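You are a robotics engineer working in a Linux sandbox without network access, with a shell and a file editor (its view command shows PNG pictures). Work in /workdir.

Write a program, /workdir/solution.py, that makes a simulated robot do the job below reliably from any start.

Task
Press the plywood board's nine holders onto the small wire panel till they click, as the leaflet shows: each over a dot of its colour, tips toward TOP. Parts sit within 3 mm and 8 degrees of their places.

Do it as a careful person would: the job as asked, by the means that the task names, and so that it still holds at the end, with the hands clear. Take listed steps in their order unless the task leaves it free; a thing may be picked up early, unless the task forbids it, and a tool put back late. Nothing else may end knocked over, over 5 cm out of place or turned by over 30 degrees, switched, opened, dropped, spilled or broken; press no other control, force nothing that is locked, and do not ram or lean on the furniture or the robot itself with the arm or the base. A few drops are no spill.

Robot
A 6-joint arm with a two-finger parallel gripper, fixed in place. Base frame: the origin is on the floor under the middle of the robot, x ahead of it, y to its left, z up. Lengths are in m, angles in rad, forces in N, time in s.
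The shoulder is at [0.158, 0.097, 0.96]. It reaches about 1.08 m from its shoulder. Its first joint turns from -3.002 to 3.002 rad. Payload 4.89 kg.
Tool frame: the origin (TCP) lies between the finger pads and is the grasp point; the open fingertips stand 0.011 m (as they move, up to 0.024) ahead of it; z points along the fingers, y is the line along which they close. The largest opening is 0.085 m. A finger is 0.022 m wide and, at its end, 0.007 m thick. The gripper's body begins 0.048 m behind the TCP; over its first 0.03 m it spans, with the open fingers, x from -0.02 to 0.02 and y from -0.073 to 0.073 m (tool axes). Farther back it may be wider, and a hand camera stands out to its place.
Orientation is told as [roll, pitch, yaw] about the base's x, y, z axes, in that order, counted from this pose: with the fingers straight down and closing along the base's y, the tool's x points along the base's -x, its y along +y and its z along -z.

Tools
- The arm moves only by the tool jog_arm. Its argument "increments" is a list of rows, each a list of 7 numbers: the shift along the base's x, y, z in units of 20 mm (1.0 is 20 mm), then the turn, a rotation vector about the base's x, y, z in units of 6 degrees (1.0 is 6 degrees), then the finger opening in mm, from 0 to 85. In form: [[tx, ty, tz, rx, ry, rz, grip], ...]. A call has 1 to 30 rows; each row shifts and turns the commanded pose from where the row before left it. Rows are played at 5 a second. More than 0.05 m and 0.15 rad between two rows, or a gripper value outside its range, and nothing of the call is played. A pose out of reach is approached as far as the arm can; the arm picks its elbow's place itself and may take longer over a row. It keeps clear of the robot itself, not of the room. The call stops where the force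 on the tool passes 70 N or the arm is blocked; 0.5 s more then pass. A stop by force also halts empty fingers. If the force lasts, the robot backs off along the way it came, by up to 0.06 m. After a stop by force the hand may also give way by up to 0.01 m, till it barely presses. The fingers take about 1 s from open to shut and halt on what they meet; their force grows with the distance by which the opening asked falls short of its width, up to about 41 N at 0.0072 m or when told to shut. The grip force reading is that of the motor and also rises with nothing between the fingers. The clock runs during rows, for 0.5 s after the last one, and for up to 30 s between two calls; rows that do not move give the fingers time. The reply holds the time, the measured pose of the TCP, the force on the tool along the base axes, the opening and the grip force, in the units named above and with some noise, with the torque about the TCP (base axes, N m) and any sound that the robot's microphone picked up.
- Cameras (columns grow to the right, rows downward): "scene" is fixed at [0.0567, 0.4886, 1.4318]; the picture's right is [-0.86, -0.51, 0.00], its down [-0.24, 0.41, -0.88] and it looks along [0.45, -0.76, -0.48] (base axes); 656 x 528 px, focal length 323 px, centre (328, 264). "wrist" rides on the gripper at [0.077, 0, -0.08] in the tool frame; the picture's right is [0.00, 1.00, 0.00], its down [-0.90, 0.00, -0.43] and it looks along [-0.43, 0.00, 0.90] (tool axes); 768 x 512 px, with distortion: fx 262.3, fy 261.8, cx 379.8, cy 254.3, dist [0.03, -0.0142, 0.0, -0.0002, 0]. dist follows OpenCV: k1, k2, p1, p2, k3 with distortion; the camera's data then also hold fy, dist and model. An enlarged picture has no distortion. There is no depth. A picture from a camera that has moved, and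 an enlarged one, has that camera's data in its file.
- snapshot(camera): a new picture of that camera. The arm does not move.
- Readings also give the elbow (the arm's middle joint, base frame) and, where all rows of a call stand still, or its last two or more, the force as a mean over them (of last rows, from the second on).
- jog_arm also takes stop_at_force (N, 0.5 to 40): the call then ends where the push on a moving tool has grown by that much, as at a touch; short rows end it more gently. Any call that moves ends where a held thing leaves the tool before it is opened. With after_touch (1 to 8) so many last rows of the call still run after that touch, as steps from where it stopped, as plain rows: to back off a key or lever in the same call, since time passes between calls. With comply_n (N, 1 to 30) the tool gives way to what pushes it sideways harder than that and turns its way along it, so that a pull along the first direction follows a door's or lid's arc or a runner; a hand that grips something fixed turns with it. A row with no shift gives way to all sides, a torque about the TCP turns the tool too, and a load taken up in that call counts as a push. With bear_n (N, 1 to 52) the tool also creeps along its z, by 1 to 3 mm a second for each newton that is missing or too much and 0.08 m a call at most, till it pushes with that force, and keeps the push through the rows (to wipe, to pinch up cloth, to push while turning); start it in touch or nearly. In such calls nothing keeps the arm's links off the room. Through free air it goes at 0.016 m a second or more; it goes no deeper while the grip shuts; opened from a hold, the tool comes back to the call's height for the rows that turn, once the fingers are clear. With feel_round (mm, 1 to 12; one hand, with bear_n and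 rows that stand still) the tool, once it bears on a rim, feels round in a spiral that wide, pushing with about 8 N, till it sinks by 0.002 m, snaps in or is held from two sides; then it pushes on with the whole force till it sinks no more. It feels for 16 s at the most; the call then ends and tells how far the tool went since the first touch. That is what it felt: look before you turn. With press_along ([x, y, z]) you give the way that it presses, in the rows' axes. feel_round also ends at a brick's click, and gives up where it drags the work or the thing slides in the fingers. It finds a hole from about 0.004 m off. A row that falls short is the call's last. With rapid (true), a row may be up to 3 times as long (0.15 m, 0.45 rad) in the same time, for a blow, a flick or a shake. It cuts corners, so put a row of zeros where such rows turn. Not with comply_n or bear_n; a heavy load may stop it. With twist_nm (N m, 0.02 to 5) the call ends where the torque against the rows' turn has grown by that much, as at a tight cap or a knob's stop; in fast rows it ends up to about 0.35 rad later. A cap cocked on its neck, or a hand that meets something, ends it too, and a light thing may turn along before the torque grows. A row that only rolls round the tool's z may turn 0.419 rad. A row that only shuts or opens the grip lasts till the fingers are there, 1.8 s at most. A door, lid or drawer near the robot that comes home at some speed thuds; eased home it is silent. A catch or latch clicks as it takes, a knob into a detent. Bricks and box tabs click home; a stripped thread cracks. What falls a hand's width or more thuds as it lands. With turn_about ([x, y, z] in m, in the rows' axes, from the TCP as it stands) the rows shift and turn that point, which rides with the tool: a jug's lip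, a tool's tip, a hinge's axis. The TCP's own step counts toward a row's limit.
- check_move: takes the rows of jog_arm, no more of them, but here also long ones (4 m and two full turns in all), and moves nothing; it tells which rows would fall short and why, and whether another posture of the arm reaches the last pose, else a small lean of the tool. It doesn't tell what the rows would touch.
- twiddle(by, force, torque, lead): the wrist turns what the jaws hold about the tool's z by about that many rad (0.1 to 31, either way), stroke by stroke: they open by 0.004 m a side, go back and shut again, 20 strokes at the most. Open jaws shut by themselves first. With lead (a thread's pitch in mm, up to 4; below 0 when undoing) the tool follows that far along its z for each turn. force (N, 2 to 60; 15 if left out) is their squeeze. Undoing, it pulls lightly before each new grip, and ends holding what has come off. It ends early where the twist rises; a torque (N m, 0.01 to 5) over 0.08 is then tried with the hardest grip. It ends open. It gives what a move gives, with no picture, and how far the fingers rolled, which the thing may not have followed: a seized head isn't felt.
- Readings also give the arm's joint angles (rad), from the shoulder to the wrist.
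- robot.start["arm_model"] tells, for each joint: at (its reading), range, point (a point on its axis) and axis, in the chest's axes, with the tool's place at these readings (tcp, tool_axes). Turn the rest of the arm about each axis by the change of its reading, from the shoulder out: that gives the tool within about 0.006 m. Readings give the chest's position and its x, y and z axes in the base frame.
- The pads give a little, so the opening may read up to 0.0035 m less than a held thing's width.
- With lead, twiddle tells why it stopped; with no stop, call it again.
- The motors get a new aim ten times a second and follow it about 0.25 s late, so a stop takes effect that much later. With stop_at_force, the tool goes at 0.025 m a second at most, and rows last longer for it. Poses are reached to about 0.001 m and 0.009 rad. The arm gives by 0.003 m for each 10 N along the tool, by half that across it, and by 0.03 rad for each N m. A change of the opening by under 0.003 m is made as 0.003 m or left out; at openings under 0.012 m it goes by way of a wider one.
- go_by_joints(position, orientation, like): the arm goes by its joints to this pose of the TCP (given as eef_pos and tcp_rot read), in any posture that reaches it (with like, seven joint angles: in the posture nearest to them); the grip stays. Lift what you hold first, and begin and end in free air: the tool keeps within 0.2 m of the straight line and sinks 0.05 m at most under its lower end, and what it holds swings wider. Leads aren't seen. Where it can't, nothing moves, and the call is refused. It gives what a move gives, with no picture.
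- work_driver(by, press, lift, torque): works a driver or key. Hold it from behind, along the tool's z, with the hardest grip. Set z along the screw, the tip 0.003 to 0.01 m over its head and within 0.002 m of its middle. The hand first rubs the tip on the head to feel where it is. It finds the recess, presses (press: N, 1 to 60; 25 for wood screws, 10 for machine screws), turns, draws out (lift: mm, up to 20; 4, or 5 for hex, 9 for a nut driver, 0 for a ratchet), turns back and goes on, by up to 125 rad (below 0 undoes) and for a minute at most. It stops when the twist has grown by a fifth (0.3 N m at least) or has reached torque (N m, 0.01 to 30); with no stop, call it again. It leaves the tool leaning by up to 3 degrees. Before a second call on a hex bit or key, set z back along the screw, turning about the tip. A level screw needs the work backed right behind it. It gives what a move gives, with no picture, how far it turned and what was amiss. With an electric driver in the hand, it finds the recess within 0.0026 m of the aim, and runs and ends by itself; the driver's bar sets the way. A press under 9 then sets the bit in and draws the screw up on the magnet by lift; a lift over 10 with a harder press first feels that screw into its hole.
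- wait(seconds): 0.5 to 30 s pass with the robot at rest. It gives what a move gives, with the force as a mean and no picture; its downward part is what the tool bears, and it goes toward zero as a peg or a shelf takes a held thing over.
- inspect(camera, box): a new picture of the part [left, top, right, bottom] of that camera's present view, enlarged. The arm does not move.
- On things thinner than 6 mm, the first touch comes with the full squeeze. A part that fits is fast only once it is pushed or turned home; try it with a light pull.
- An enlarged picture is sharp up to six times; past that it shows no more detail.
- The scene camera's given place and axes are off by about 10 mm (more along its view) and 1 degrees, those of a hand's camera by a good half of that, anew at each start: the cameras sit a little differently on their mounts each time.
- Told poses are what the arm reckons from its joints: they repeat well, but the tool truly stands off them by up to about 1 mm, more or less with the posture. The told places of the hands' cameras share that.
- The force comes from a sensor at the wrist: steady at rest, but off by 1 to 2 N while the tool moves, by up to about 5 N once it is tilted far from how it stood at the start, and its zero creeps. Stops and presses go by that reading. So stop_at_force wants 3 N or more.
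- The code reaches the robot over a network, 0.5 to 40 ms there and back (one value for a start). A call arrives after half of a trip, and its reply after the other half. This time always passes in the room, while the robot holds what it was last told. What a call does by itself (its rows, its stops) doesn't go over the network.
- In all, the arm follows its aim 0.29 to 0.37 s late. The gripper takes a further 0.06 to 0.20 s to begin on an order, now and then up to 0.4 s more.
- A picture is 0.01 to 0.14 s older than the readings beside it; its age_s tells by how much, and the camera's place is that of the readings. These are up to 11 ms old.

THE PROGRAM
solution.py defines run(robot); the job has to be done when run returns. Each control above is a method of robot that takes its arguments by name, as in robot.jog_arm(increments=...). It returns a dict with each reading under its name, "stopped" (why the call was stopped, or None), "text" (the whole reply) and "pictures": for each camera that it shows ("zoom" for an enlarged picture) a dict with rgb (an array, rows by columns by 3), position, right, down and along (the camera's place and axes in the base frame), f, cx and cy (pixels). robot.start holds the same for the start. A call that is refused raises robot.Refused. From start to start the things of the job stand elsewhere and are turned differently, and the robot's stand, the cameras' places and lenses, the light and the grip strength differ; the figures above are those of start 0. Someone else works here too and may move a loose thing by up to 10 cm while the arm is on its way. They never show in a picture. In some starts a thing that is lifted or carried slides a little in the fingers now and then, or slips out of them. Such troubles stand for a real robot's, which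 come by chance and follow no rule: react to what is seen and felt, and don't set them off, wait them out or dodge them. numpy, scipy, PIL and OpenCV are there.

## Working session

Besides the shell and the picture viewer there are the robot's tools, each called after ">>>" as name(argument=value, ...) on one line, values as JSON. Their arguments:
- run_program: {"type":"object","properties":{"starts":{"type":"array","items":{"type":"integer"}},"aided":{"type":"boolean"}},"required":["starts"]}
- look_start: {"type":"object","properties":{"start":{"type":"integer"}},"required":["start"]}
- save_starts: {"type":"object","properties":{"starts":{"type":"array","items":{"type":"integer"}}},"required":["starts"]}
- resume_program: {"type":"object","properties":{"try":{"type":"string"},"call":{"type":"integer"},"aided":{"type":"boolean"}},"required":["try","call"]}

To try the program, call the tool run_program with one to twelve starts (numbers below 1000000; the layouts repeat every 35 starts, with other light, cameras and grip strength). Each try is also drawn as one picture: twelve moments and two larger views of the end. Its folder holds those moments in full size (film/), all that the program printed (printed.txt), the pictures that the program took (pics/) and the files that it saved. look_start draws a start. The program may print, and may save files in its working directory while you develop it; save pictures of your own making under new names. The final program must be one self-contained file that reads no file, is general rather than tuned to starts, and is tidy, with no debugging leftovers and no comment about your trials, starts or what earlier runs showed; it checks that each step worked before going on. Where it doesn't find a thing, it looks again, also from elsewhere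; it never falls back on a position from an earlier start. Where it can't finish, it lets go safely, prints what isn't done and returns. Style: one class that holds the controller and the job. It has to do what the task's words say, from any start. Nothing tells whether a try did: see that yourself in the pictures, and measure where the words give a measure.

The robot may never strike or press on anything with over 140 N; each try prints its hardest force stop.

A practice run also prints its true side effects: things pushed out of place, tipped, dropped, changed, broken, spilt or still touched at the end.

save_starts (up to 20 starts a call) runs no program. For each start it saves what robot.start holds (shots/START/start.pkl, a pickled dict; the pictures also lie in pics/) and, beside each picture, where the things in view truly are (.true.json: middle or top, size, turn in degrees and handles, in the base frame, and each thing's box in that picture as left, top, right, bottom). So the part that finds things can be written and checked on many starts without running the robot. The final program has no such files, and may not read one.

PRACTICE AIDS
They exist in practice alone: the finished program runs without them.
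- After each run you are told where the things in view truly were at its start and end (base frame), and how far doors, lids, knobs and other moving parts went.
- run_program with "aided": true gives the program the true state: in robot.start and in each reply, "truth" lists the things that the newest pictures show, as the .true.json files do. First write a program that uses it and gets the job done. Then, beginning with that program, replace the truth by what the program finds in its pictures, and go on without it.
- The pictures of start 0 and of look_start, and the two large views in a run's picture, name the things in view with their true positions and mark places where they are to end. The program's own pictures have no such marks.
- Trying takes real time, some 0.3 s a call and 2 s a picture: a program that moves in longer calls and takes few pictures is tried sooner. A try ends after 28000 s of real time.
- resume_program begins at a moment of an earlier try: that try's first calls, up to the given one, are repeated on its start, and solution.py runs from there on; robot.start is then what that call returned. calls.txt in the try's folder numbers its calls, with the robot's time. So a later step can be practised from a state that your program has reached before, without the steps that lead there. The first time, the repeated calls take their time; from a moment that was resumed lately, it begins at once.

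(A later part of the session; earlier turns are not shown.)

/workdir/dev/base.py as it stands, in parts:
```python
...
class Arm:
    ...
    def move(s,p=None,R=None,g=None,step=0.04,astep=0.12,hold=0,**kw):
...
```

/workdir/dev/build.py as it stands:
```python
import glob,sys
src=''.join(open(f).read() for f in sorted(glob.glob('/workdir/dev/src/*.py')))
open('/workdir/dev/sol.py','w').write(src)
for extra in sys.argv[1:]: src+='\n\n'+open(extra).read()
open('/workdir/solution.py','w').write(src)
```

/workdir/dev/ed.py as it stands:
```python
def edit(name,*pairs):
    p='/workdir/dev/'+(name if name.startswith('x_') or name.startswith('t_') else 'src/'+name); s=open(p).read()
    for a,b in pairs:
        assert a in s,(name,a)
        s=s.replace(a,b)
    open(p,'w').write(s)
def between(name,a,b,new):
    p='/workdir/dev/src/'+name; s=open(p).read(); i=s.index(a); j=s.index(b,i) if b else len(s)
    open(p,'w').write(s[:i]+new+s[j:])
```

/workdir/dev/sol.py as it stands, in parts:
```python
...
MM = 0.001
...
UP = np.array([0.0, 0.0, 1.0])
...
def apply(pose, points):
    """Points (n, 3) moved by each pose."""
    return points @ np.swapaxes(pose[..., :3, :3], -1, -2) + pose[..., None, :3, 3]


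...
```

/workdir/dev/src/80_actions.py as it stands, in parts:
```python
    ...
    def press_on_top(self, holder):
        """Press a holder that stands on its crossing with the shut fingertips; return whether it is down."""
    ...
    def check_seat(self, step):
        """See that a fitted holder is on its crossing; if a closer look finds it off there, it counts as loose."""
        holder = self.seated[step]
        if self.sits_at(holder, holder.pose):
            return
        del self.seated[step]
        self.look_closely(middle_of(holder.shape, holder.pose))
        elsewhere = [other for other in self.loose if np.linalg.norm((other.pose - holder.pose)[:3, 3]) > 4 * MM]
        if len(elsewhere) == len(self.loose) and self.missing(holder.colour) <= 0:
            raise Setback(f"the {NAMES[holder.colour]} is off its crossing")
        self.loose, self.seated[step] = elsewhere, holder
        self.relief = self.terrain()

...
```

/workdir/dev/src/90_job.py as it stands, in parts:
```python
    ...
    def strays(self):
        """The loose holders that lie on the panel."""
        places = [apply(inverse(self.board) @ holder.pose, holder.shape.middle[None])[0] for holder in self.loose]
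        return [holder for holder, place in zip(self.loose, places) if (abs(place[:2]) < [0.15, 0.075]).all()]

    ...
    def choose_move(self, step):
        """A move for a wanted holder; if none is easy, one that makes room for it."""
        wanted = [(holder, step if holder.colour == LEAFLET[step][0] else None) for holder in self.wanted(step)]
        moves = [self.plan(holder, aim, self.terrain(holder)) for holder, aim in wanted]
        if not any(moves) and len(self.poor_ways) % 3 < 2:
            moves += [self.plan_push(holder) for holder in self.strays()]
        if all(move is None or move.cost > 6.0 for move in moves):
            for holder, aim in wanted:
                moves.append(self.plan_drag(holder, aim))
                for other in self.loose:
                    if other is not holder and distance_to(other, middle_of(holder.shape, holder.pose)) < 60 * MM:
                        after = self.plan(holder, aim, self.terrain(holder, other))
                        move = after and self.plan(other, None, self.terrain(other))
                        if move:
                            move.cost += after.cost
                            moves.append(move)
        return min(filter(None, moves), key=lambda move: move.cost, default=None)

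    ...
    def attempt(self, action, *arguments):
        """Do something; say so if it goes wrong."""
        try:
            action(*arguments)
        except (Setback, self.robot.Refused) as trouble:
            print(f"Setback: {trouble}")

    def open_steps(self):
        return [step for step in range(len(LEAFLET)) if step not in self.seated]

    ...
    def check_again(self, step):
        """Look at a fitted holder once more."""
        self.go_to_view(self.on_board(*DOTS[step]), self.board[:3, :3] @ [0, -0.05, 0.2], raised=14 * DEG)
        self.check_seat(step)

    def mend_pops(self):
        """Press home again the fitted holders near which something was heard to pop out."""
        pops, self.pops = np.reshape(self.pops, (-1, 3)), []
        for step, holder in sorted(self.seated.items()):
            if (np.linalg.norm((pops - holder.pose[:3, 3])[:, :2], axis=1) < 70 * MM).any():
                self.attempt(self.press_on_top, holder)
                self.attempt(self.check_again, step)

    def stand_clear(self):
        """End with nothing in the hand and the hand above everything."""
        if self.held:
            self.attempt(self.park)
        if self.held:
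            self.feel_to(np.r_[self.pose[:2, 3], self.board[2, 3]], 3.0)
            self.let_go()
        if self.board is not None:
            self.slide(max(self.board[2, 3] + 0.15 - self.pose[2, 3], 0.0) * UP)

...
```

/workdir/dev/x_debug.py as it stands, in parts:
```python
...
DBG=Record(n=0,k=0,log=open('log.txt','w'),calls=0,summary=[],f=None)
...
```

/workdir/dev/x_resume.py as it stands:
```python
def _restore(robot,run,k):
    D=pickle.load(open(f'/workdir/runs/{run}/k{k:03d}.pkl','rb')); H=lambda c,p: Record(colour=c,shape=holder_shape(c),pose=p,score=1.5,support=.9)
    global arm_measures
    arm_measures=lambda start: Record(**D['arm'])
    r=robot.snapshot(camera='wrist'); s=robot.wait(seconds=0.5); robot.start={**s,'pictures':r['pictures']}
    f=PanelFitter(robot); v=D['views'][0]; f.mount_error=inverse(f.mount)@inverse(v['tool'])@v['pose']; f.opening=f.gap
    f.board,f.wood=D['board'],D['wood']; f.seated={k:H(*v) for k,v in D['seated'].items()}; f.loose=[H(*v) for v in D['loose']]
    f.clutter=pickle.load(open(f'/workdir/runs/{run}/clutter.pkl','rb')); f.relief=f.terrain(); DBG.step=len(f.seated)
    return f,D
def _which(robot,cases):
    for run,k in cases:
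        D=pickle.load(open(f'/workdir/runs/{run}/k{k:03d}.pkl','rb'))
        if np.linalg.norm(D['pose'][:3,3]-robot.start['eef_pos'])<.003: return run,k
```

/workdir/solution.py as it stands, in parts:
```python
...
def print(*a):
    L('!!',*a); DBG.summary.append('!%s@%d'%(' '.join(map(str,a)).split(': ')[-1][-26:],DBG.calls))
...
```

```bash
cd /workdir; cat dev/src/40_pictures.py dev/src/50_seeing.py | tail -n +331
```

```text
            points, directions = visible_edges(shape, pose, view, board, others)
            if len(points) > 10:
                own = slice(6 + 2 * k, 8 + 2 * k)
                pixels, normals, miss, strength = edge_search(view, points, directions, reach, moved[own])
                row = np.zeros((len(points), size))
                row[:, :6], row[:, own] = leverage(view, points, pixels, normals, centre), normals
                rows.append(row), misses.append(miss), strengths.append(np.minimum(strength / 0.5, 1))
        if not rows:
            return pose, 0.0
        rows, misses, strengths, step = np.vstack(rows), np.hstack(misses), np.hstack(strengths), np.zeros(size)
        for _ in range(4):
            weighted = rows.T * strengths / (1 + ((misses - rows @ step) / (reach / 3)) ** 2)
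            step = np.linalg.solve(weighted @ rows + prior + damping, weighted @ misses - prior @ moved)
        pose, moved = nudged(pose, centre, step), moved + step
        support = np.mean(strengths * np.exp(-((misses - rows @ step) / (0.6 * MM)) ** 2))
    return pose, support


def overlap(shape, pose, views, maps):
    """How well the holder's outline matches its colour's patches: 1 if perfectly."""
    gain = area = 0.0
    for view, marks in zip(views, maps):
        covered = paint(view, pose, shape.pieces)
        width = 2 * round(1.2 * view.scale) + 1
        around = (cv2.dilate(np.uint8(covered), np.ones((2 * width + 1,) * 2, np.uint8)) > 0) & ~ndimage.binary_fill_holes(covered)
        gain += (marks[covered].sum() - np.maximum(marks[around], 0).sum()) / view.scale ** 2
        area += (0.3 * covered.sum() + 0.7 * abs(marks[covered]).sum()) / view.scale ** 2
    return gain / (area + 1e-6)


def off_the_ground(shape, pose, board):
    """A penalty for a pose that floats above the board and the desk, or sinks into them."""
    gap = headroom(BARE_BOARD, apply(inverse(board) @ pose, shape.edges))
    return float(np.clip((max(gap.min(), -np.percentile(gap, 4)) - 1.5 * MM) / (20 * MM), 0, 0.25))


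def cropped(view, place, radius):
    """The part of a view around a place."""
    pixel, depth = project(view, place)
    low, high = (np.maximum(pixel + sign * radius * view.focal / depth, 0).astype(int) for sign in (-1, 1))
    window = np.s_[low[1]:high[1], low[0]:high[0]]

    def cut(value):
        if isinstance(value, dict):
            return {key: cut(item) for key, item in value.items()}
        return value[window] if np.shape(value)[:2] == view.rgb.shape[:2] else value

    return Record(**{**cut(vars(view)), "centre": view.centre - low})


def on_plywood(board, place):
    return bool((abs(apply(inverse(board), place[None])[0, :2] - [0.0, 0.004]) < [0.294, 0.094]).all())


def on_crossing(board, place):
    """The upright poses on the wire crossing under a place; none if it lies off the panel."""
    cell = np.round(apply(inverse(board), place[None])[0, :2] / PITCH)
    turns = np.arange(4 if (abs(cell) <= [3, 1]).all() else 0) * np.pi / 2
    return [board @ frame([*cell * PITCH, SEAT_HEIGHT + MM]) @ spin(angle) for angle in turns]


def fit_holder(colour, place, views, board, known, thorough):
    """The holder of this colour that best explains the views around a place."""
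    shape = holder_shape(colour)
    views = [cropped(view, place, shape.height + 12 * MM) for view in views if within(view, project(view, place)[0], 8)]
    others = [h for h in known if np.linalg.norm(h.pose[:3, 3] - place) < 0.11]
    maps = [evidence(view, colour, others, not on_plywood(board, place)) for view in views]
    best = np.argsort([-(marks > 0).sum() / view.scale for view, marks in zip(views, maps)])[:4]
    views, maps = [views[k] for k in best], [maps[k] for k in best]
    if len(views) < 2:
        return None
    poses = distinct(shape, squeeze_in(shape, trial_poses(shape, place), views, maps, 250), 40)
    poses.sort(key=lambda pose: off_the_ground(shape, pose, board) - overlap(shape, pose, views, maps))
    turned = squeeze_in(shape, poses[0] @ spin(np.arange(1, 4) * np.pi / 2), views, maps, 3)

    def best_of(starts):
        fits = []
        for start in starts:
            pose, support = snap_to_edges(shape, start, views, board, others, np.array([2.5, 2.0, 1.5, 1.1, 0.9]) * MM)
            score = support + overlap(shape, pose, views, maps) - off_the_ground(shape, pose, board)
            fits.append(Record(colour=colour, shape=shape, pose=pose, support=support, score=score))
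        return max(fits, key=lambda fit: fit.score + fit.support)

    fit = best_of([*distinct(shape, [*poses[:7], *turned], 10), *on_crossing(board, place)])
    if not thorough or fit.score < 0.5:
        return fit
    if fit.support < 0.75:
        fit = best_of([fit.pose, *poses[7:]])
    if fit.support < 0.75:
        tumbled = frame(shape.middle, Rotation.create_group("O").as_matrix()) @ frame(-shape.middle)
        fit = best_of(distinct(shape, [fit.pose, *fit.pose @ tumbled], 24))
    steps = np.diag([3 * MM] * 3 + [15 * DEG] * 3)
    before = 0.0
    while before + 0.015 < fit.support < 0.8:
        before = fit.support
        fit = best_of([fit.pose, *nudged(fit.pose, middle_of(shape, fit.pose), np.vstack([steps, -steps]))])
    return fit


def distance_to(holder, place):
    return np.linalg.norm(apply(holder.pose, holder.shape.edges) - place, axis=1).min()


def find_holders(views, board, area, known, thorough=False):
    """The holders that the views show in an area of the board's frame, and doubtful ones."""
    found, doubtful = [], []
    for colour in ("green", "orange", "blue", "white", "black"):
        maps = [evidence(view, colour, known + found) for view in views]
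        for place in likely_places(views, maps, board, area)[:10]:
            if all(distance_to(holder, place) > 7 * MM for holder in found if holder.colour == colour):
                fit = fit_holder(colour, place, views, board, known + found, thorough)
                if fit:
                    (found if fit.score > 1.2 or (fit.support > 0.75 and fit.score > 0.9) else doubtful).append(fit)
    return found, doubtful


# ---------------------------------------------------------------- measuring in a single view

def tied(direction):
    """A stiffness that keeps a pose from moving along a direction which one view can't judge."""
    stiffness = np.diag([0.05, 0.05, 0.05, 4e-4, 4e-4, 4e-4])
    stiffness[:3, :3] += 8 * np.outer(direction, direction)
    return stiffness


def sight(view, board, holder, pose, others, slides=None, direction=None):
    """Where a view shows a holder that is expected at a pose, or moved from there by one of some slides."""
    shape, centre = holder.shape, middle_of(holder.shape, pose)
    ray = unit(centre - view.pose[:3, 3])
    if slides is None:
        across = unit(np.cross(ray, view.pose[:3, :2].T))
        slides = np.pad(grid([-MM, 0, MM], [-MM, 0, MM]) @ across, ((0, 0), (0, 3)))
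    stiffness = tied(ray if direction is None else direction)
    fits = [snap_to_edges(shape, start, [view], board, others, np.array([1.2, 0.9, 0.7]) * MM, stiffness)
            for start in nudged(pose, centre, slides)]
    marks = evidence(view, holder.colour, others, True)
    fits = [Record(pose=pose, support=support, score=support + 0.5 * overlap(shape, pose, [view], [marks]))
            for pose, support in sorted(fits, key=lambda fit: -fit[1])[:8]]
    return max(fits, key=lambda fit: fit.score)


def sight_in_hand(view, board, holder):
    """Where a view shows the held holder, which may have slid and turned between the pads."""
    expected = view.tool @ holder.in_hand
    x, y, z = view.tool[:3, :3].T
    best = sight(view, board, holder, expected, [])
    sunk = dot(middle_of(holder.shape, best.pose) - middle_of(holder.shape, expected), z)
    if sunk > 0.7 * MM:  # one view can't tell a slide from a shift across the fingers; a slide is likelier
        best = sight(view, board, holder, expected, [], np.outer([2, 3, 4], np.r_[sunk * z, 0, 0, 0]), x)
    for angles, doubt in (([0], 0.06), (np.arange(-28, 29, 4) * DEG, 0.12)):
        if best.support < 0.88 - doubt:
            shift, angle = grid(np.arange(-6, 16, 1.5) * MM, angles).T
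            slid = sight(view, board, holder, expected, [], np.hstack([np.outer(shift, z), np.outer(angle, y)]), x)
            best = slid if slid.score > best.score + doubt else best
    return best


def sight_wires(view, board, holders, crossing):
    """The board's pose as the wires around a crossing show it, and how clearly they show."""
    along_x = grid(np.arange(-140, 141, 2.5) * MM, np.arange(-1, 2) * PITCH, [11.5 * MM])
    along_y = grid(np.arange(-3, 4) * PITCH, np.arange(-68, 69, 2.5) * MM, [8.5 * MM])
    middles, directions = np.vstack([along_x, along_y]), np.repeat(np.eye(3)[:2], [len(along_x), len(along_y)], 0)
    aside = 1.5 * MM * unit(np.cross(directions, apply(inverse(board), view.pose[None, :3, 3]) - middles))
    wires = Record(edges=np.vstack([middles + aside, middles - aside]), directions=np.vstack([directions] * 2),
                   planes=FIXTURE_PLANES, middle=crossing + 10 * MM * UP)
    stiffness = np.diag([0.05, 0.05, 0.5, 10.0, 10.0, 1e-3])
    return max((snap_to_edges(wires, shifted(board, shift), [view], board, holders, np.array([1.2, 0.8, 0.6]) * MM, stiffness)
                for shift in grid(*[np.arange(-2, 3, 2) * MM] * 2, [0.0])), key=lambda fit: fit[1])


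# ---------------------------------------------------------------- the other things on the desk

def beside_board(points, margin):
    """Which points of the board's frame lie behind the board or beyond its ends."""
    return ((abs(points[:, 0]) > 0.3 + margin) | (points[:, 1] > 0.104 + margin)) & (points[:, 1] > -0.1)


def tall_things(views, board):
    """Points on tall things, in the board's frame, from three views taken side by side."""
    eye = views[0].pose[:3, 3]
    right = unit(views[2].pose[:3, 3] - eye)
    down = unit(np.cross(views[0].pose[:3, 2], right))
    level = Record(pose=frame(eye, np.stack([right, down, np.cross(right, down)], -1)),
                   focal=views[0].focal, centre=views[0].centre)
    ways = rays(level, np.dstack(np.indices(views[0].rgb.shape[:2])[::-1]))
    images = [sample(view.rgb, project(view, view.pose[:3, 3] + ways)[0]) for view in views]
    matcher = cv2.StereoSGBM_create(0, 96, 5, P1=600, P2=4800, disp12MaxDiff=1, uniquenessRatio=15,
                                    speckleWindowSize=400, speckleRange=1, mode=cv2.STEREO_SGBM_MODE_HH)
    rough, fine = (level.focal * np.linalg.norm(views[k].pose[:3, 3] - eye)
                   / np.maximum(matcher.compute(images[0], images[k]) / 16, 1) for k in (1, 2))
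    agreed = ndimage.binary_opening((abs(rough - fine) < 0.05 * fine) & (fine < 1.0), iterations=2)
    points = apply(inverse(board), eye + ways[agreed] * fine[agreed, None])
    return points[(points[:, 2] > 35 * MM) & beside_board(points, 25 * MM)]


def low_things(views, board, holders):
    """Points, in the board's frame, on top of the space around it through which no view shows wood."""
    free = []
    for view in views:
        mask = view.wood | view.plywood | view.rim
        for holder in holders:
            mask |= paint(view, holder.pose, holder.shape.pieces, 3 * view.scale)
        free.append(np.float32(mask & ~view.hand))
    columns = grid(np.arange(-0.45, 0.45, MM), np.arange(-0.1, 0.25, MM), [-7 * MM])
    columns = columns[beside_board(columns, 4 * MM)]
    tops, rising = np.full(len(columns), np.nan), np.arange(len(columns))
    for level in range(8):
        seen = clear = 0
        for view, mask in zip(views, free):
            pixels = project(view, apply(board, columns[rising] + level * 4 * MM * UP))[0]
            shown = within(view, pixels) & (sample(np.uint8(view.hand), pixels) == 0)
            seen, clear = seen + shown, clear + shown * sample(mask, pixels)
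        solid = (seen >= 2) & (clear < 0.5)
        tops[rising[solid]] = (level + 1) * 4 * MM
        rising = rising[solid | (level < 3)]  # the lowest levels may overhang, as a scale's plate does
    return (columns + np.outer(tops, UP))[np.isfinite(tops)]
```

```bash
cd /workdir; python3 - <<'E'
import sys; sys.path.insert(0,'dev')
from ed import *
edit('90_job.py',
('''        if all(move is None or move.cost > 6.0 for move in moves):
''','''        easy = 11.0 if self.strays() else 6.0  # a holder hardly slides on the wires
        if all(move is None or move.cost > easy for move in moves):
'''))
E
cat > /tmp/x.py <<'E'
def _run(robot):
    f,D=_restore(robot,*_which(robot,[('020_start6',32),('020_start9',48),('020_start0',24)])); DBG.watch=False; DBG.f=f
    f.unsure.append(D['place']); step=f.open_steps()[0]
    for _ in range(14):
        if (f.unsure or f.strays() or f.held or f.pops) and f.open_steps(): f.attempt(f.advance,f.open_steps()[0])
E
python3 dev/build.py dev/x_debug.py dev/x_watch.py dev/x_resume.py /tmp/x.py
```

```text
(no output)
```

>>> resume_program(try="020_start6", call=687, aided=true)

```text
start 6: the program ran to its end; ended at 1956 s after 289 calls; force stops 0; side effects: none; picture: runs/024_start6/film.png
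truly, at the start (base frame, m): caliper sleeve middle [0.792, 0.22, 0.878], turned 160.0 degrees; pliers fork middle [0.829, -0.29, 0.877], turned 98.0 degrees; long clip hook middle [0.786, 0.292, 0.875], turned 81.0 degrees; long clip hook middle [0.92, -0.124, 0.868], turned 82.0 degrees; pen loop middle [0.741, -0.234, 0.878], turned -49.0 degrees; pen loop middle [0.875, 0.208, 0.878], turned -12.0 degrees; short clip hook middle [0.8, 0.26, 0.878], turned 50.0 degrees; short clip hook middle [0.787, -0.282, 0.878], turned 164.0 degrees; small wire panel middle [0.801, -0.02, 0.879], turned -90.0 degrees; tool panel project board middle [0.805, -0.02, 0.876], turned -90.0 degrees
truly, at the end (base frame, m): caliper sleeve middle [0.837, 0.09, 0.884], turned 90.0 degrees; pliers fork middle [0.837, 0.017, 0.894], turned -90.0 degrees; long clip hook middle [0.837, -0.056, 0.9], turned -90.0 degrees; long clip hook middle [0.837, -0.129, 0.9], turned -90.0 degrees; pen loop middle [0.801, 0.053, 0.889], turned -90.0 degrees; pen loop middle [0.785, 0.189, 0.886], turned -105.0 degrees; short clip hook middle [0.8, 0.26, 0.878], turned 50.0 degrees; small wire panel middle [0.801, -0.02, 0.879], turned -90.0 degrees; tool panel project board middle [0.805, -0.02, 0.876], turned -90.0 degrees; thick printed peg middle [0.955, 0.055, 0.875], turned -90.0 degrees; printed peg middle [0.97, 0.105, 0.875], turned -90.0 degrees; printed hook middle [0.981, -0.016, 0.864], turned -140.0 degrees; index card middle [0.98, 0.235, 0.861], turned -94.0 degrees; printed hook middle [1.051, 0.071, 0.864], turned -65.0 degrees; printed test cube middle [1.06, -0.035, 0.87], turned -75.0 degrees; printed base plate middle [1.085, 0.215, 0.866], turned -86.0 degrees
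truly, parts that move: bench scale tare button slides from 0 (shut) to 2 (open) mm: -0 at the start, -0 to -0 on the way, -0 at the end
seated 5 real 755 calls 289 rss 434 bluK bluK bluD bluK bluK bluD bluK bluK bluD bluu W !TOP PRESS@137 !TOP PRESS@170 !TOP PRESS@202 !DOUBT@246 !n loop is off its crossing@252 bluS W
```

```bash
cd /workdir; cat runs/024_start6/log.txt | grep -v "plan NONE" | cut -c1-190
```

```text
STEP 6 call 2
PANEL {'name': 'small wire panel', 'centre': [0.801, -0.02, 0.879], 'size': [0.298, 0.152, 0.006], 'yaw': -90.0, 'tilt': 0, 'foot_top_z': [0.876, 0.882]}
PANEL at [ 0.1  0.3 10.2] -90.0 0 [0.876, 0.882] call 4
  look#0 call 8 [-63.  15.  10.] 3 views: blue[-66  20  16] el31 az-165 s1.71
     true: calipe[-109   36   15] t0 | pliers[-36  36  25] t0 | pen lo[-73   0  20] t0 | pen lo[-66  20  16] t59
 t1405 call 8 PUSH blue[-66  20  16] el31 az-165 s1.71 way [-24.   6.   5.] c3.76 lean 0
   feel short 0.3 [ 0.3 -0.1 -0.2] F [-1.4 -0.5  0.3] 
STEP 6 call 14
  look#1 call 20 [-78.  23.  18.] 3 views: blue[-68  20  15] el32 az-174 s1.68
     true: calipe[-110   36   15] t0 | pliers[-37  36  25] t0 | pen lo[-73   0  20] t0 | pen lo[-68  20  16] t57
 t1435 call 20 PUSH blue[-68  20  15] el32 az-174 s1.68 way [ 13. -22.   5.] c3.90 lean 0
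   feel short 0.4 [0.3 0.1 0.2] F [-0.7 -0.8  1. ] stop
STEP 6 call 27
  look#2 call 33 [-62.   9.  18.] 3 views: blue[-66  23  15] el31 az-171 s1.72
     true: calipe[-110   36   15] t0 | pliers[-37  36  25] t0 | pen lo[-73   0  20] t0 | pen lo[-66  23  16] t58
 t1469 call 33 DRAG blue[-66  23  15] el31 az-171 s1.72 way [-6. 10.  0.] c7.59 lean 0
   feel short 3.9 [0.2 0.3 3.9] F [-1.3 -0.3  0.2] stop
STEP 6 call 39
  look#3 call 45 [-69.  28.  15.] 3 views: blue[-66  24  15] el32 az-175 s1.72
     true: calipe[-110   37   15] t0 | pliers[-37  36  25] t0 | pen lo[-73   0  20] t0 | pen lo[-66  23  16] t58
 t1500 call 45 PUSH blue[-66  24  15] el32 az-175 s1.72 way [24.  6.  5.] c4.39 lean 0
   feel short 0.6 [0.3 0.5 0.1] F [-0.9 -0.2  0.6] 
STEP 6 call 51
  look#4 call 57 [-54.  27.  18.] 3 views: blue[-63  24  15] el31 az-172 s1.69
     true: calipe[-109   37   15] t0 | pliers[-36  37  25] t0 | pen lo[-73   0  20] t0 | pen lo[-64  24  16] t59
 t1529 call 57 PUSH blue[-63  24  15] el31 az-172 s1.69 way [ 13. -22.   5.] c2.91 lean 0
   feel short 0.5 [ 0.2 -0.3 -0.3] F [-0.9  0.   1.3] 
   HEARD pop
STEP 6 call 63
PANEL at [ 0.1 -0.7 10.2] -90.0 0 [0.876, 0.882] call 65
  look#5 call 69 [-57.  13.  18.] 3 views: blue[-62  16  18] el27 az-157 s1.71
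     true: calipe[-109   36   15] t0 | pliers[-36  36  25] t0 | pen lo[-72  -3  19] t17 | pen lo[-63  16  18] t63
 t1554 call 69 DRAG blue[-62  16  18] el27 az-157 s1.71 way [9. 0. 0.] c7.63 lean 0
   feel short 2.8 [ 0.6 -0.1  2.7] F [-0.6 -0.6  0.4] stop
STEP 6 call 75
  look#6 call 81 [-58.  16.  18.] 3 views: blue[-63  22  15] el30 az176 s1.74
     true: calipe[-109   36   15] t0 | pliers[-36  36  25] t0 | pen lo[-72  -3  19] t17 | pen lo[-64  22  16] t59
 t1591 call 81 PUSH blue[-63  22  15] el30 az176 s1.74 way [ -6. -24.   5.] c4.19 lean 0
   feel short 0.7 [-0.2  0.2  0.6] F [-1.2 -0.9  0.5] 
STEP 6 call 87
  look#7 call 93 [-66.  10.  17.] 3 views: blue[-64  21  15] el30 az-177 s1.75
     true: calipe[-109   36   15] t0 | pliers[-36  36  25] t0 | pen lo[-73  -3  19] t17 | pen lo[-65  21  16] t59
 t1621 call 93 PUSH blue[-64  21  15] el30 az-177 s1.75 way [-22.  13.   5.] c3.40 lean 0
   feel short 1.0 [-0.8  0.5 -0.1] F [-1.5 -0.7  0.3] 
STEP 6 call 100
PANEL at [ 0.1  0.3 10.2] -90.0 0 [0.876, 0.882] call 102
  look#8 call 106 [-75.  27.  17.] 3 views: blue[-66  24  15] el31 az179 s1.75
     true: calipe[-109   37   15] t0 | pliers[-36  37  25] t0 | pen lo[-73  -2  19] t17 | pen lo[-66  25  16] t58
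 t1666 call 106 DRAG blue[-66  24  15] el31 az179 s1.75 way [8. 8. 0.] c6.51 lean 0
   feel short 4.2 [-0.4 -0.1  4.2] F [-1.6 -0.4  1.1] stop
STEP 6 call 112
  look#9 call 118 [-61.  28.  15.] 3 views: blue[-65  26  15] el31 az178 s1.66
     true: calipe[-109   37   15] t0 | pliers[-36  37  25] t0 | pen lo[-73  -2  19] t17 | pen lo[-65  26  16] t59
 t1692 call 118 stand blue[-65  26  15] el31 az178 s1.66 c5.95 m0.10 axy w14 o19 lean 48>10 at[-210  -16]
   sight#0 free x1 sup 0.95 d [0.1 0.  0.1] [-0.2  0.  -0.7] gap 18.8 
   feel short 1.3 [ 0.3 -1.2  0.1] F [-1.1  1.1 -0.8] 
   WAY [-5. -2.  9.] [ -4.  15. -12.]
   wires 0.77 [ 0.   0.3 -0.3]
   wires 0.72 [-0.1  0.2 -0.4]
   sight#1 held x1 sup 0.99 d [ 0.3 -0.   0.2] [ 0.1  0.8 -0.3] gap 14.0 
   feel short 4.0 [ 0.1 -0.6  3.9] F [-1.7 -0.6  1.1] stop
STEP 6 call 137
!! TOP PRESS
   feel short 4.4 [ 0.4 -0.   4.4] F [-1.4 -0.3  0.9] stop
   load 55.0 F [-2.2  0.  54.5] at [-182.3   36.7   51.2] False gap 0.0
   load 2.0 F [ 0.8 -0.6  3.2] at [-182.2   36.1   51.9] False gap 0.0
   wires 0.88 [ 0.8  0.1 -0. ]
   sight#2 free x1 sup 0.88 d [0.1 0.2 0.1] [-1.1 -0.1  0.1] gap 0.0 
!! TOP PRESS
   feel short 4.4 [ 0.6 -0.3  4.3] F [-1.4 -0.6  1.1] stop
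   load 55.0 F [-0.6  0.7 55.1] at [-109.3   36.6   71.5] False gap 0.0
   load 2.0 F [ 0.3 -0.6  3.2] at [-109.3   36.8   71.8] False gap 0.0
   wires 0.84 [ 0.8 -0.1 -0.1]
   sight#3 free x1 sup 0.93 d [0.  0.1 0. ] [-0.2  0.2  0.2] gap 0.0 
!! TOP PRESS
   feel short 5.1 [0.8 0.4 5. ] F [-1.2  0.   1.5] stop
   load 55.0 F [-2.2  2.5 54.3] at [-146.3    0.1   36.1] False gap 0.0
   load 2.0 F [-0.3  0.2  2.9] at [-146.6   -0.6   36.5] False gap 0.0
   wires 0.81 [ 0.9 -0.4 -0.3]
   sight#4 free x1 sup 0.36 d [-2.1 -0.5 -0.5] [1.2 0.1 0.4] gap 0.0 
!! DOUBT
  look#10 call 252 [-73.   0.  19.] 3 views: blue[-72 -20  16] el89 az178 s1.47
     true: calipe[-109   36   15] t0 | pliers[-36  36  25] t0 | pen lo[-73 -20  17] t1
!! Setback: the pen loop is off its crossing
STEP 5 call 252
  look#11 call 258 [-72. -20.  16.] 3 views: blue[-72 -20  16] el89 az163 s1.52
     true: pen lo[-73 -20  17] t1
 t1900 call 258 SEAT blue[-72 -20  16] el89 az163 s1.52 c-1.09 m1.00 axy w14 o23 lean 0>0 tip16.5
   sight#5 free x1 sup 0.87 d [-0.5 -0.1 -0.2] [-0.2  0.9 -0.3] gap 22.8 
   feel short 0.5 [ 0.   0.  -0.5] F [-1.4  0.   0.9] 
   WAY [-1.  3. 16.] [-1.  6. 15.]
   wires 0.82 [ 0.9 -0.3  0.1]
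   wires 0.84 [ 0.1  0.  -0.3]
   sight#6 held x1 sup 0.98 d [0.1 0.2 0.1] [-0.1  0.2  0.1] gap 14.0 
   wires 0.88 [ 0.4 -0.1 -0.1]
   feel short 6.3 [0.6 0.2 6.2] F [-1.4 -0.3  1.4] stop
   load 55.0 F [-1.7  0.8 25.6] at [0.2 0.5 3. ] True gap 14.0
   load 2.0 F [ 2.2 -1.6  2.8] at [0.1 0.1 3. ] True gap 14.0
   wires 0.91 [ 0.3 -0.2 -0.2]
   sight#7 free x1 sup 0.89 d [-0.2  0.  -0.1] [0.  0.1 0.1] gap 23.2 
```

```bash
cd /workdir; python3 - <<'E'
import sys; sys.path.insert(0,'dev')
from ed import *
between('90_job.py','    def mend_pops','    def stand_clear','''    def press_again(self, step):
        """Press once more on a fitted holder, if it still stands straight on its crossing."""
        self.check_again(step)
        self.press_on_top(self.seated[step])
        self.check_seat(step)

    def mend_pops(self):
        """See to the fitted holders near which something was heard to pop out."""
        pops, self.pops = np.reshape(self.pops, (-1, 3)), []
        for step, holder in sorted(self.seated.items()):
            if (np.linalg.norm((pops - holder.pose[:3, 3])[:, :2], axis=1) < 70 * MM).any():
                self.attempt(self.press_again, step)

''')
edit('80_actions.py',
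('''        elsewhere = [other for other in self.loose if np.linalg.norm((other.pose - holder.pose)[:3, 3]) > 4 * MM]
''','''        axis = np.outer([0, holder.shape.height], UP)
        elsewhere = [other for other in self.loose if abs(apply(other.pose, axis) - apply(holder.pose, axis)).max() > 4 * MM]
'''))
E
head -3 runs/024_start6/calls.txt; sed -n 800,812p runs/024_start6/calls.txt | cut -c1-150; wc -l runs/024_start6/calls.txt
```

```text
1 1.4 s jog_arm
2 2.7 s jog_arm
3 2.7 s inspect
800 1687.1 s jog_arm
801 1687.1 s inspect
802 1690.0 s jog_arm
803 1690.1 s inspect
804 1692.2 s jog_arm
805 1692.2 s inspect
806 1697.4 s jog_arm
807 1699.2 s jog_arm
808 1699.3 s inspect
809 1700.7 s jog_arm
810 1701.9 s jog_arm
811 1704.9 s jog_arm
812 1706.8 s jog_arm
976 runs/024_start6/calls.txt
```

```bash
cd /workdir; cp runs/020_start6/clutter.pkl runs/024_start6/; cat > /tmp/x.py <<'E'
def _run(robot):
    f,D=_restore(robot,*_which(robot,[('024_start6',9)])); DBG.watch=False; DBG.f=f
    f.unsure.append(D['place']); step=f.open_steps()[0]; f.pops=[D['place']]
    for _ in range(8):
        if (f.unsure or f.strays() or f.held or f.pops or 4 not in f.seated) and f.open_steps(): f.attempt(f.advance,f.open_steps()[0])
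E
python3 dev/build.py dev/x_debug.py dev/x_watch.py dev/x_resume.py /tmp/x.py
```

```text
(no output)
```

>>> resume_program(try="024_start6", call=805, aided=true)

```text
start 6: the program ran to its end; ended at 2011 s after 186 calls; force stops 0; side effects: none; picture: runs/025_start6/film.png
truly, at the start (base frame, m): caliper sleeve middle [0.792, 0.22, 0.878], turned 160.0 degrees; pliers fork middle [0.829, -0.29, 0.877], turned 98.0 degrees; long clip hook middle [0.786, 0.292, 0.875], turned 81.0 degrees; long clip hook middle [0.92, -0.124, 0.868], turned 82.0 degrees; pen loop middle [0.741, -0.234, 0.878], turned -49.0 degrees; pen loop middle [0.875, 0.208, 0.878], turned -12.0 degrees; short clip hook middle [0.8, 0.26, 0.878], turned 50.0 degrees; short clip hook middle [0.787, -0.282, 0.878], turned 164.0 degrees; small wire panel middle [0.801, -0.02, 0.879], turned -90.0 degrees; tool panel project board middle [0.805, -0.02, 0.876], turned -90.0 degrees
truly, at the end (base frame, m): caliper sleeve middle [0.837, 0.089, 0.884], turned 90.0 degrees; pliers fork middle [0.837, 0.016, 0.894], turned -90.0 degrees; long clip hook middle [0.837, -0.057, 0.9], turned -90.0 degrees; long clip hook middle [0.837, -0.13, 0.9], turned -90.0 degrees; pen loop middle [0.801, 0.053, 0.889], turned 90.0 degrees; pen loop middle [0.785, 0.19, 0.886], turned -105.0 degrees; short clip hook middle [0.8, 0.26, 0.878], turned 50.0 degrees; small wire panel middle [0.801, -0.02, 0.879], turned -90.0 degrees; tool panel project board middle [0.805, -0.02, 0.876], turned -90.0 degrees; thick printed peg middle [0.955, 0.055, 0.875], turned -90.0 degrees; printed peg middle [0.97, 0.105, 0.875], turned -90.0 degrees; printed hook middle [0.981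, -0.016, 0.864], turned -140.0 degrees; printed hook middle [1.051, 0.071, 0.864], turned -65.0 degrees; index card middle [0.98, 0.235, 0.861], turned -94.0 degrees; printed test cube middle [1.06, -0.035, 0.87], turned -75.0 degrees; printed base plate middle [1.085, 0.215, 0.866], turned -86.0 degrees
seated 5 real 458 calls 186 rss 355 bluu W !TOP PRESS@29 !TOP PRESS@62 !DOUBT@95 !TOP PRESS@101 !DOUBT@143 !n loop is off its crossing@149 bluS W
```

```bash
cd /workdir; cat runs/025_start6/log.txt | grep -v "plan NONE" | cut -c1-190; grep -n "def check_seat" -A 16 dev/src/80_actions.py
```

```text
STEP 6 call 2
PANEL {'name': 'small wire panel', 'centre': [0.801, -0.02, 0.879], 'size': [0.298, 0.152, 0.006], 'yaw': -90.0, 'tilt': 0, 'foot_top_z': [0.876, 0.882]}
PANEL at [ 0.1  0.3 10.2] -90.0 0 [0.876, 0.882] call 4
  look#0 call 8 [-61.  28.  15.] 3 views: blue[-65  26  15] el31 az178 s1.66
     true: calipe[-109   37   15] t0 | pliers[-36  37  25] t0 | pen lo[-73  -2  19] t17 | pen lo[-65  26  16] t59
 t1702 call 8 stand blue[-65  26  15] el31 az178 s1.66 c5.79 m0.08 axy w14 o19 lean 58>0 at[-210  -16]
   sight#0 free x1 sup 0.95 d [ 0.2 -0.2  0.2] [ 0.   0.1 -0. ] gap 18.8 
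   feel short 0.4 [-0.2  0.1  0.3] F [-1.   1.4 -1.1] 
   WAY [-3. -4.  8.] [-9. 27. -3.]
   wires 0.74 [ 0.5 -0.1 -0.3]
   wires 0.71 [ 0.2  0.5 -0.6]
   sight#1 held x1 sup 0.99 d [0.5 0.1 0.4] [-0.1  1.6  0.1] gap 14.0 
   feel short 3.2 [ 0.3 -0.2  3.2] F [-1.1 -0.9  1.5] stop
STEP 6 call 27
   wires 0.91 [ 0.1  0.5 -0.5]
   sight#2 free x1 sup 0.88 d [-0.1 -0.3  0. ] [ 1.  -0.2  0.5] gap 23.2 
!! TOP PRESS
   feel short 4.4 [-0.1  0.8  4.3] F [-1.5 -0.8  1.2] stop
   load 55.0 F [-0.7 -0.5 54.5] at [-183.6   35.7   51. ] False gap 0.0
   load 2.0 F [0.6 0.7 2.9] at [-183.6   35.5   51.9] False gap 0.0
   wires 0.92 [ 0.2 -0.4 -0.3]
   sight#3 free x1 sup 0.92 d [-0.3 -0.2 -0.1] [0.3 0.9 0.4] gap 0.0 
   wires 0.84 [ 0.3 -0.1 -0.7]
   sight#4 free x1 sup 0.96 d [0.  0.1 0. ] [-0.   0.2  0.3] gap 0.0 
!! TOP PRESS
   feel short 4.3 [0.4 0.2 4.3] F [-2.1 -0.7  1.3] stop
   load 55.0 F [-1.2  1.8 54.8] at [-109.3   35.9   71.7] False gap 0.0
   load 2.0 F [0. 0. 3.] at [-109.6   35.7   72. ] False gap 0.0
   wires 0.88 [ 0.6 -0.5 -0.4]
   sight#5 free x1 sup 0.92 d [-0.2  0.  -0.1] [0.1 0.4 0.5] gap 0.0 
   wires 0.85 [ 0.6 -0.4 -0.7]
   sight#6 free x1 sup 0.23 d [ 1.2 -1.7  0.3] [ 0.2 -0.1  0.6] gap 0.0 
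!! DOUBT
  look#1 call 101 [-73.   0.  19.] 3 views: 
     true: calipe[-109   36   15] t0 | pliers[-36  36  25] t0 | pen lo[-73  -3  19] t17
!! TOP PRESS
   feel short 5.3 [0.9 0.4 5.2] F [-1.2 -0.1  1.6] stop
   load 55.0 F [-2.6  0.2 54.6] at [-146.3    0.5   35.8] False gap 0.0
   load 2.0 F [-0.2  0.2  2.4] at [-146.4    0.2   36.4] False gap 0.0
   wires 0.87 [ 0.6 -0.6 -0.5]
   sight#7 free x1 sup 0.33 d [ 1.2 -0.6  0.6] [-0.8  0.   0.9] gap 0.0 
!! DOUBT
  look#2 call 149 [-73.   0.  19.] 3 views: blue[-73 -20  16] el89 az165 s1.61
     true: calipe[-109   36   15] t0 | pliers[-36  36  25] t0 | pen lo[-73 -20  17] t1
!! Setback: the pen loop is off its crossing
STEP 5 call 149
  look#3 call 155 [-73. -20.  16.] 3 views: blue[-72 -20  16] el89 az-165 s1.40
     true: pen lo[-73 -20  17] t1
 t1937 call 155 SEAT blue[-72 -20  16] el89 az-165 s1.40 c-1.09 m1.00 axy w14 o23 lean 0>0 tip16.5
   sight#8 free x1 sup 0.94 d [-0.8  0.  -0.4] [-0.3  0.7  0. ] gap 22.8 
   feel short 0.8 [-0.2  0.8  0. ] F [-1.4 -0.5  1. ] 
   WAY [ 1.  1. 13.] [1. 5. 3.]
   wires 0.83 [ 0.1 -0.2 -0.9]
   wires 0.83 [-0.1 -0.3 -0.9]
   sight#9 held x1 sup 0.98 d [0.1 0.  0.1] [-0.3  0.   0.2] gap 14.0 
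   wires 0.88 [ 0.6 -0.5 -0.7]
   feel short 6.8 [ 0.3 -0.3  6.8] F [-1.3  0.1  0.7] stop
   load 55.0 F [-1.7  0.3 25.4] at [ 0.6 -0.4  2.9] True gap 14.0
   load 2.0 F [2.5 1.3 2.8] at [ 0.7 -0.5  2.9] True gap 14.0
   wires 0.90 [ 1.  -0.6 -0.7]
   sight#10 free x1 sup 0.90 d [-0.4  0.  -0.2] [-0.   0.6 -0.2] gap 23.2 
211:    def check_seat(self, step):
212-        """See that a fitted holder is on its crossing; if a closer look finds it off there, it counts as loose."""
213-        holder = self.seated[step]
214-        if self.sits_at(holder, holder.pose):
215-            return
216-        del self.seated[step]
217-        self.look_closely(middle_of(holder.shape, holder.pose))
218-        axis = np.outer([0, holder.shape.height], UP)
219-        elsewhere = [other for other in self.loose if abs(apply(other.pose, axis) - apply(holder.pose, axis)).max() > 4 * MM]
220-        if len(elsewhere) == len(self.loose) and self.missing(holder.colour) <= 0:
221-            raise Setback(f"the {NAMES[holder.colour]} is off its crossing")
222-        self.loose, self.seated[step] = elsewhere, holder
223-        self.relief = self.terrain()
224-
225-    def count_as_seated(self, holder, place, step):
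226-        holder.pose, self.seated[step] = place, holder
227-        self.loose = [other for other in self.loose if other is not holder]
```

```bash
cd /workdir
python3 dev/build.py; python3 -m pyflakes solution.py 2>&1 | head; python3 -m pycodestyle --version 2>&1 | head -1; awk 'length>120{print FILENAME": "FNR": "length}' dev/src/*.py; python3 - <<'E'
import ast,re
src=open('/workdir/solution.py').read(); t=ast.parse(src)
names=[]
for n in ast.walk(t):
    if isinstance(n,(ast.FunctionDef,ast.ClassDef)): names.append(n.name)
for n in t.body:
    if isinstance(n,ast.Assign):
        for x in ast.walk(n.targets[0]):
            if isinstance(x,ast.Name): names.append(x.id)
    if isinstance(n,(ast.Import,ast.ImportFrom)): names+= [a.asname or a.name for a in n.names]
print([n for n in names if len(re.findall(r'\b'+n+r'\b',src))<2])
attrs=set(re.findall(r'self\.(\w+)\s*=',src)); print([a for a in attrs if len(re.findall(r'\.'+a+r'\b',src))<3])
print(len(src.splitlines()))
E
```

```text
python3.13: No module named pyflakes
python3.13: No module named pycodestyle
dev/src/10_geometry.py: 126: 122
dev/src/20_shapes.py: 97: 122
dev/src/50_seeing.py: 40: 121
dev/src/50_seeing.py: 81: 121
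dev/src/50_seeing.py: 243: 131
dev/src/50_seeing.py: 385: 126
dev/src/75_plan.py: 30: 123
dev/src/75_plan.py: 168: 121
dev/src/75_plan.py: 171: 123
dev/src/75_plan.py: 175: 123
dev/src/75_plan.py: 181: 123
dev/src/75_plan.py: 207: 124
dev/src/80_actions.py: 89: 127
dev/src/80_actions.py: 219: 125
dev/src/90_job.py: 80: 121
['run', '__init__', 'PAD_LENGTH']
['swings']
1995
```

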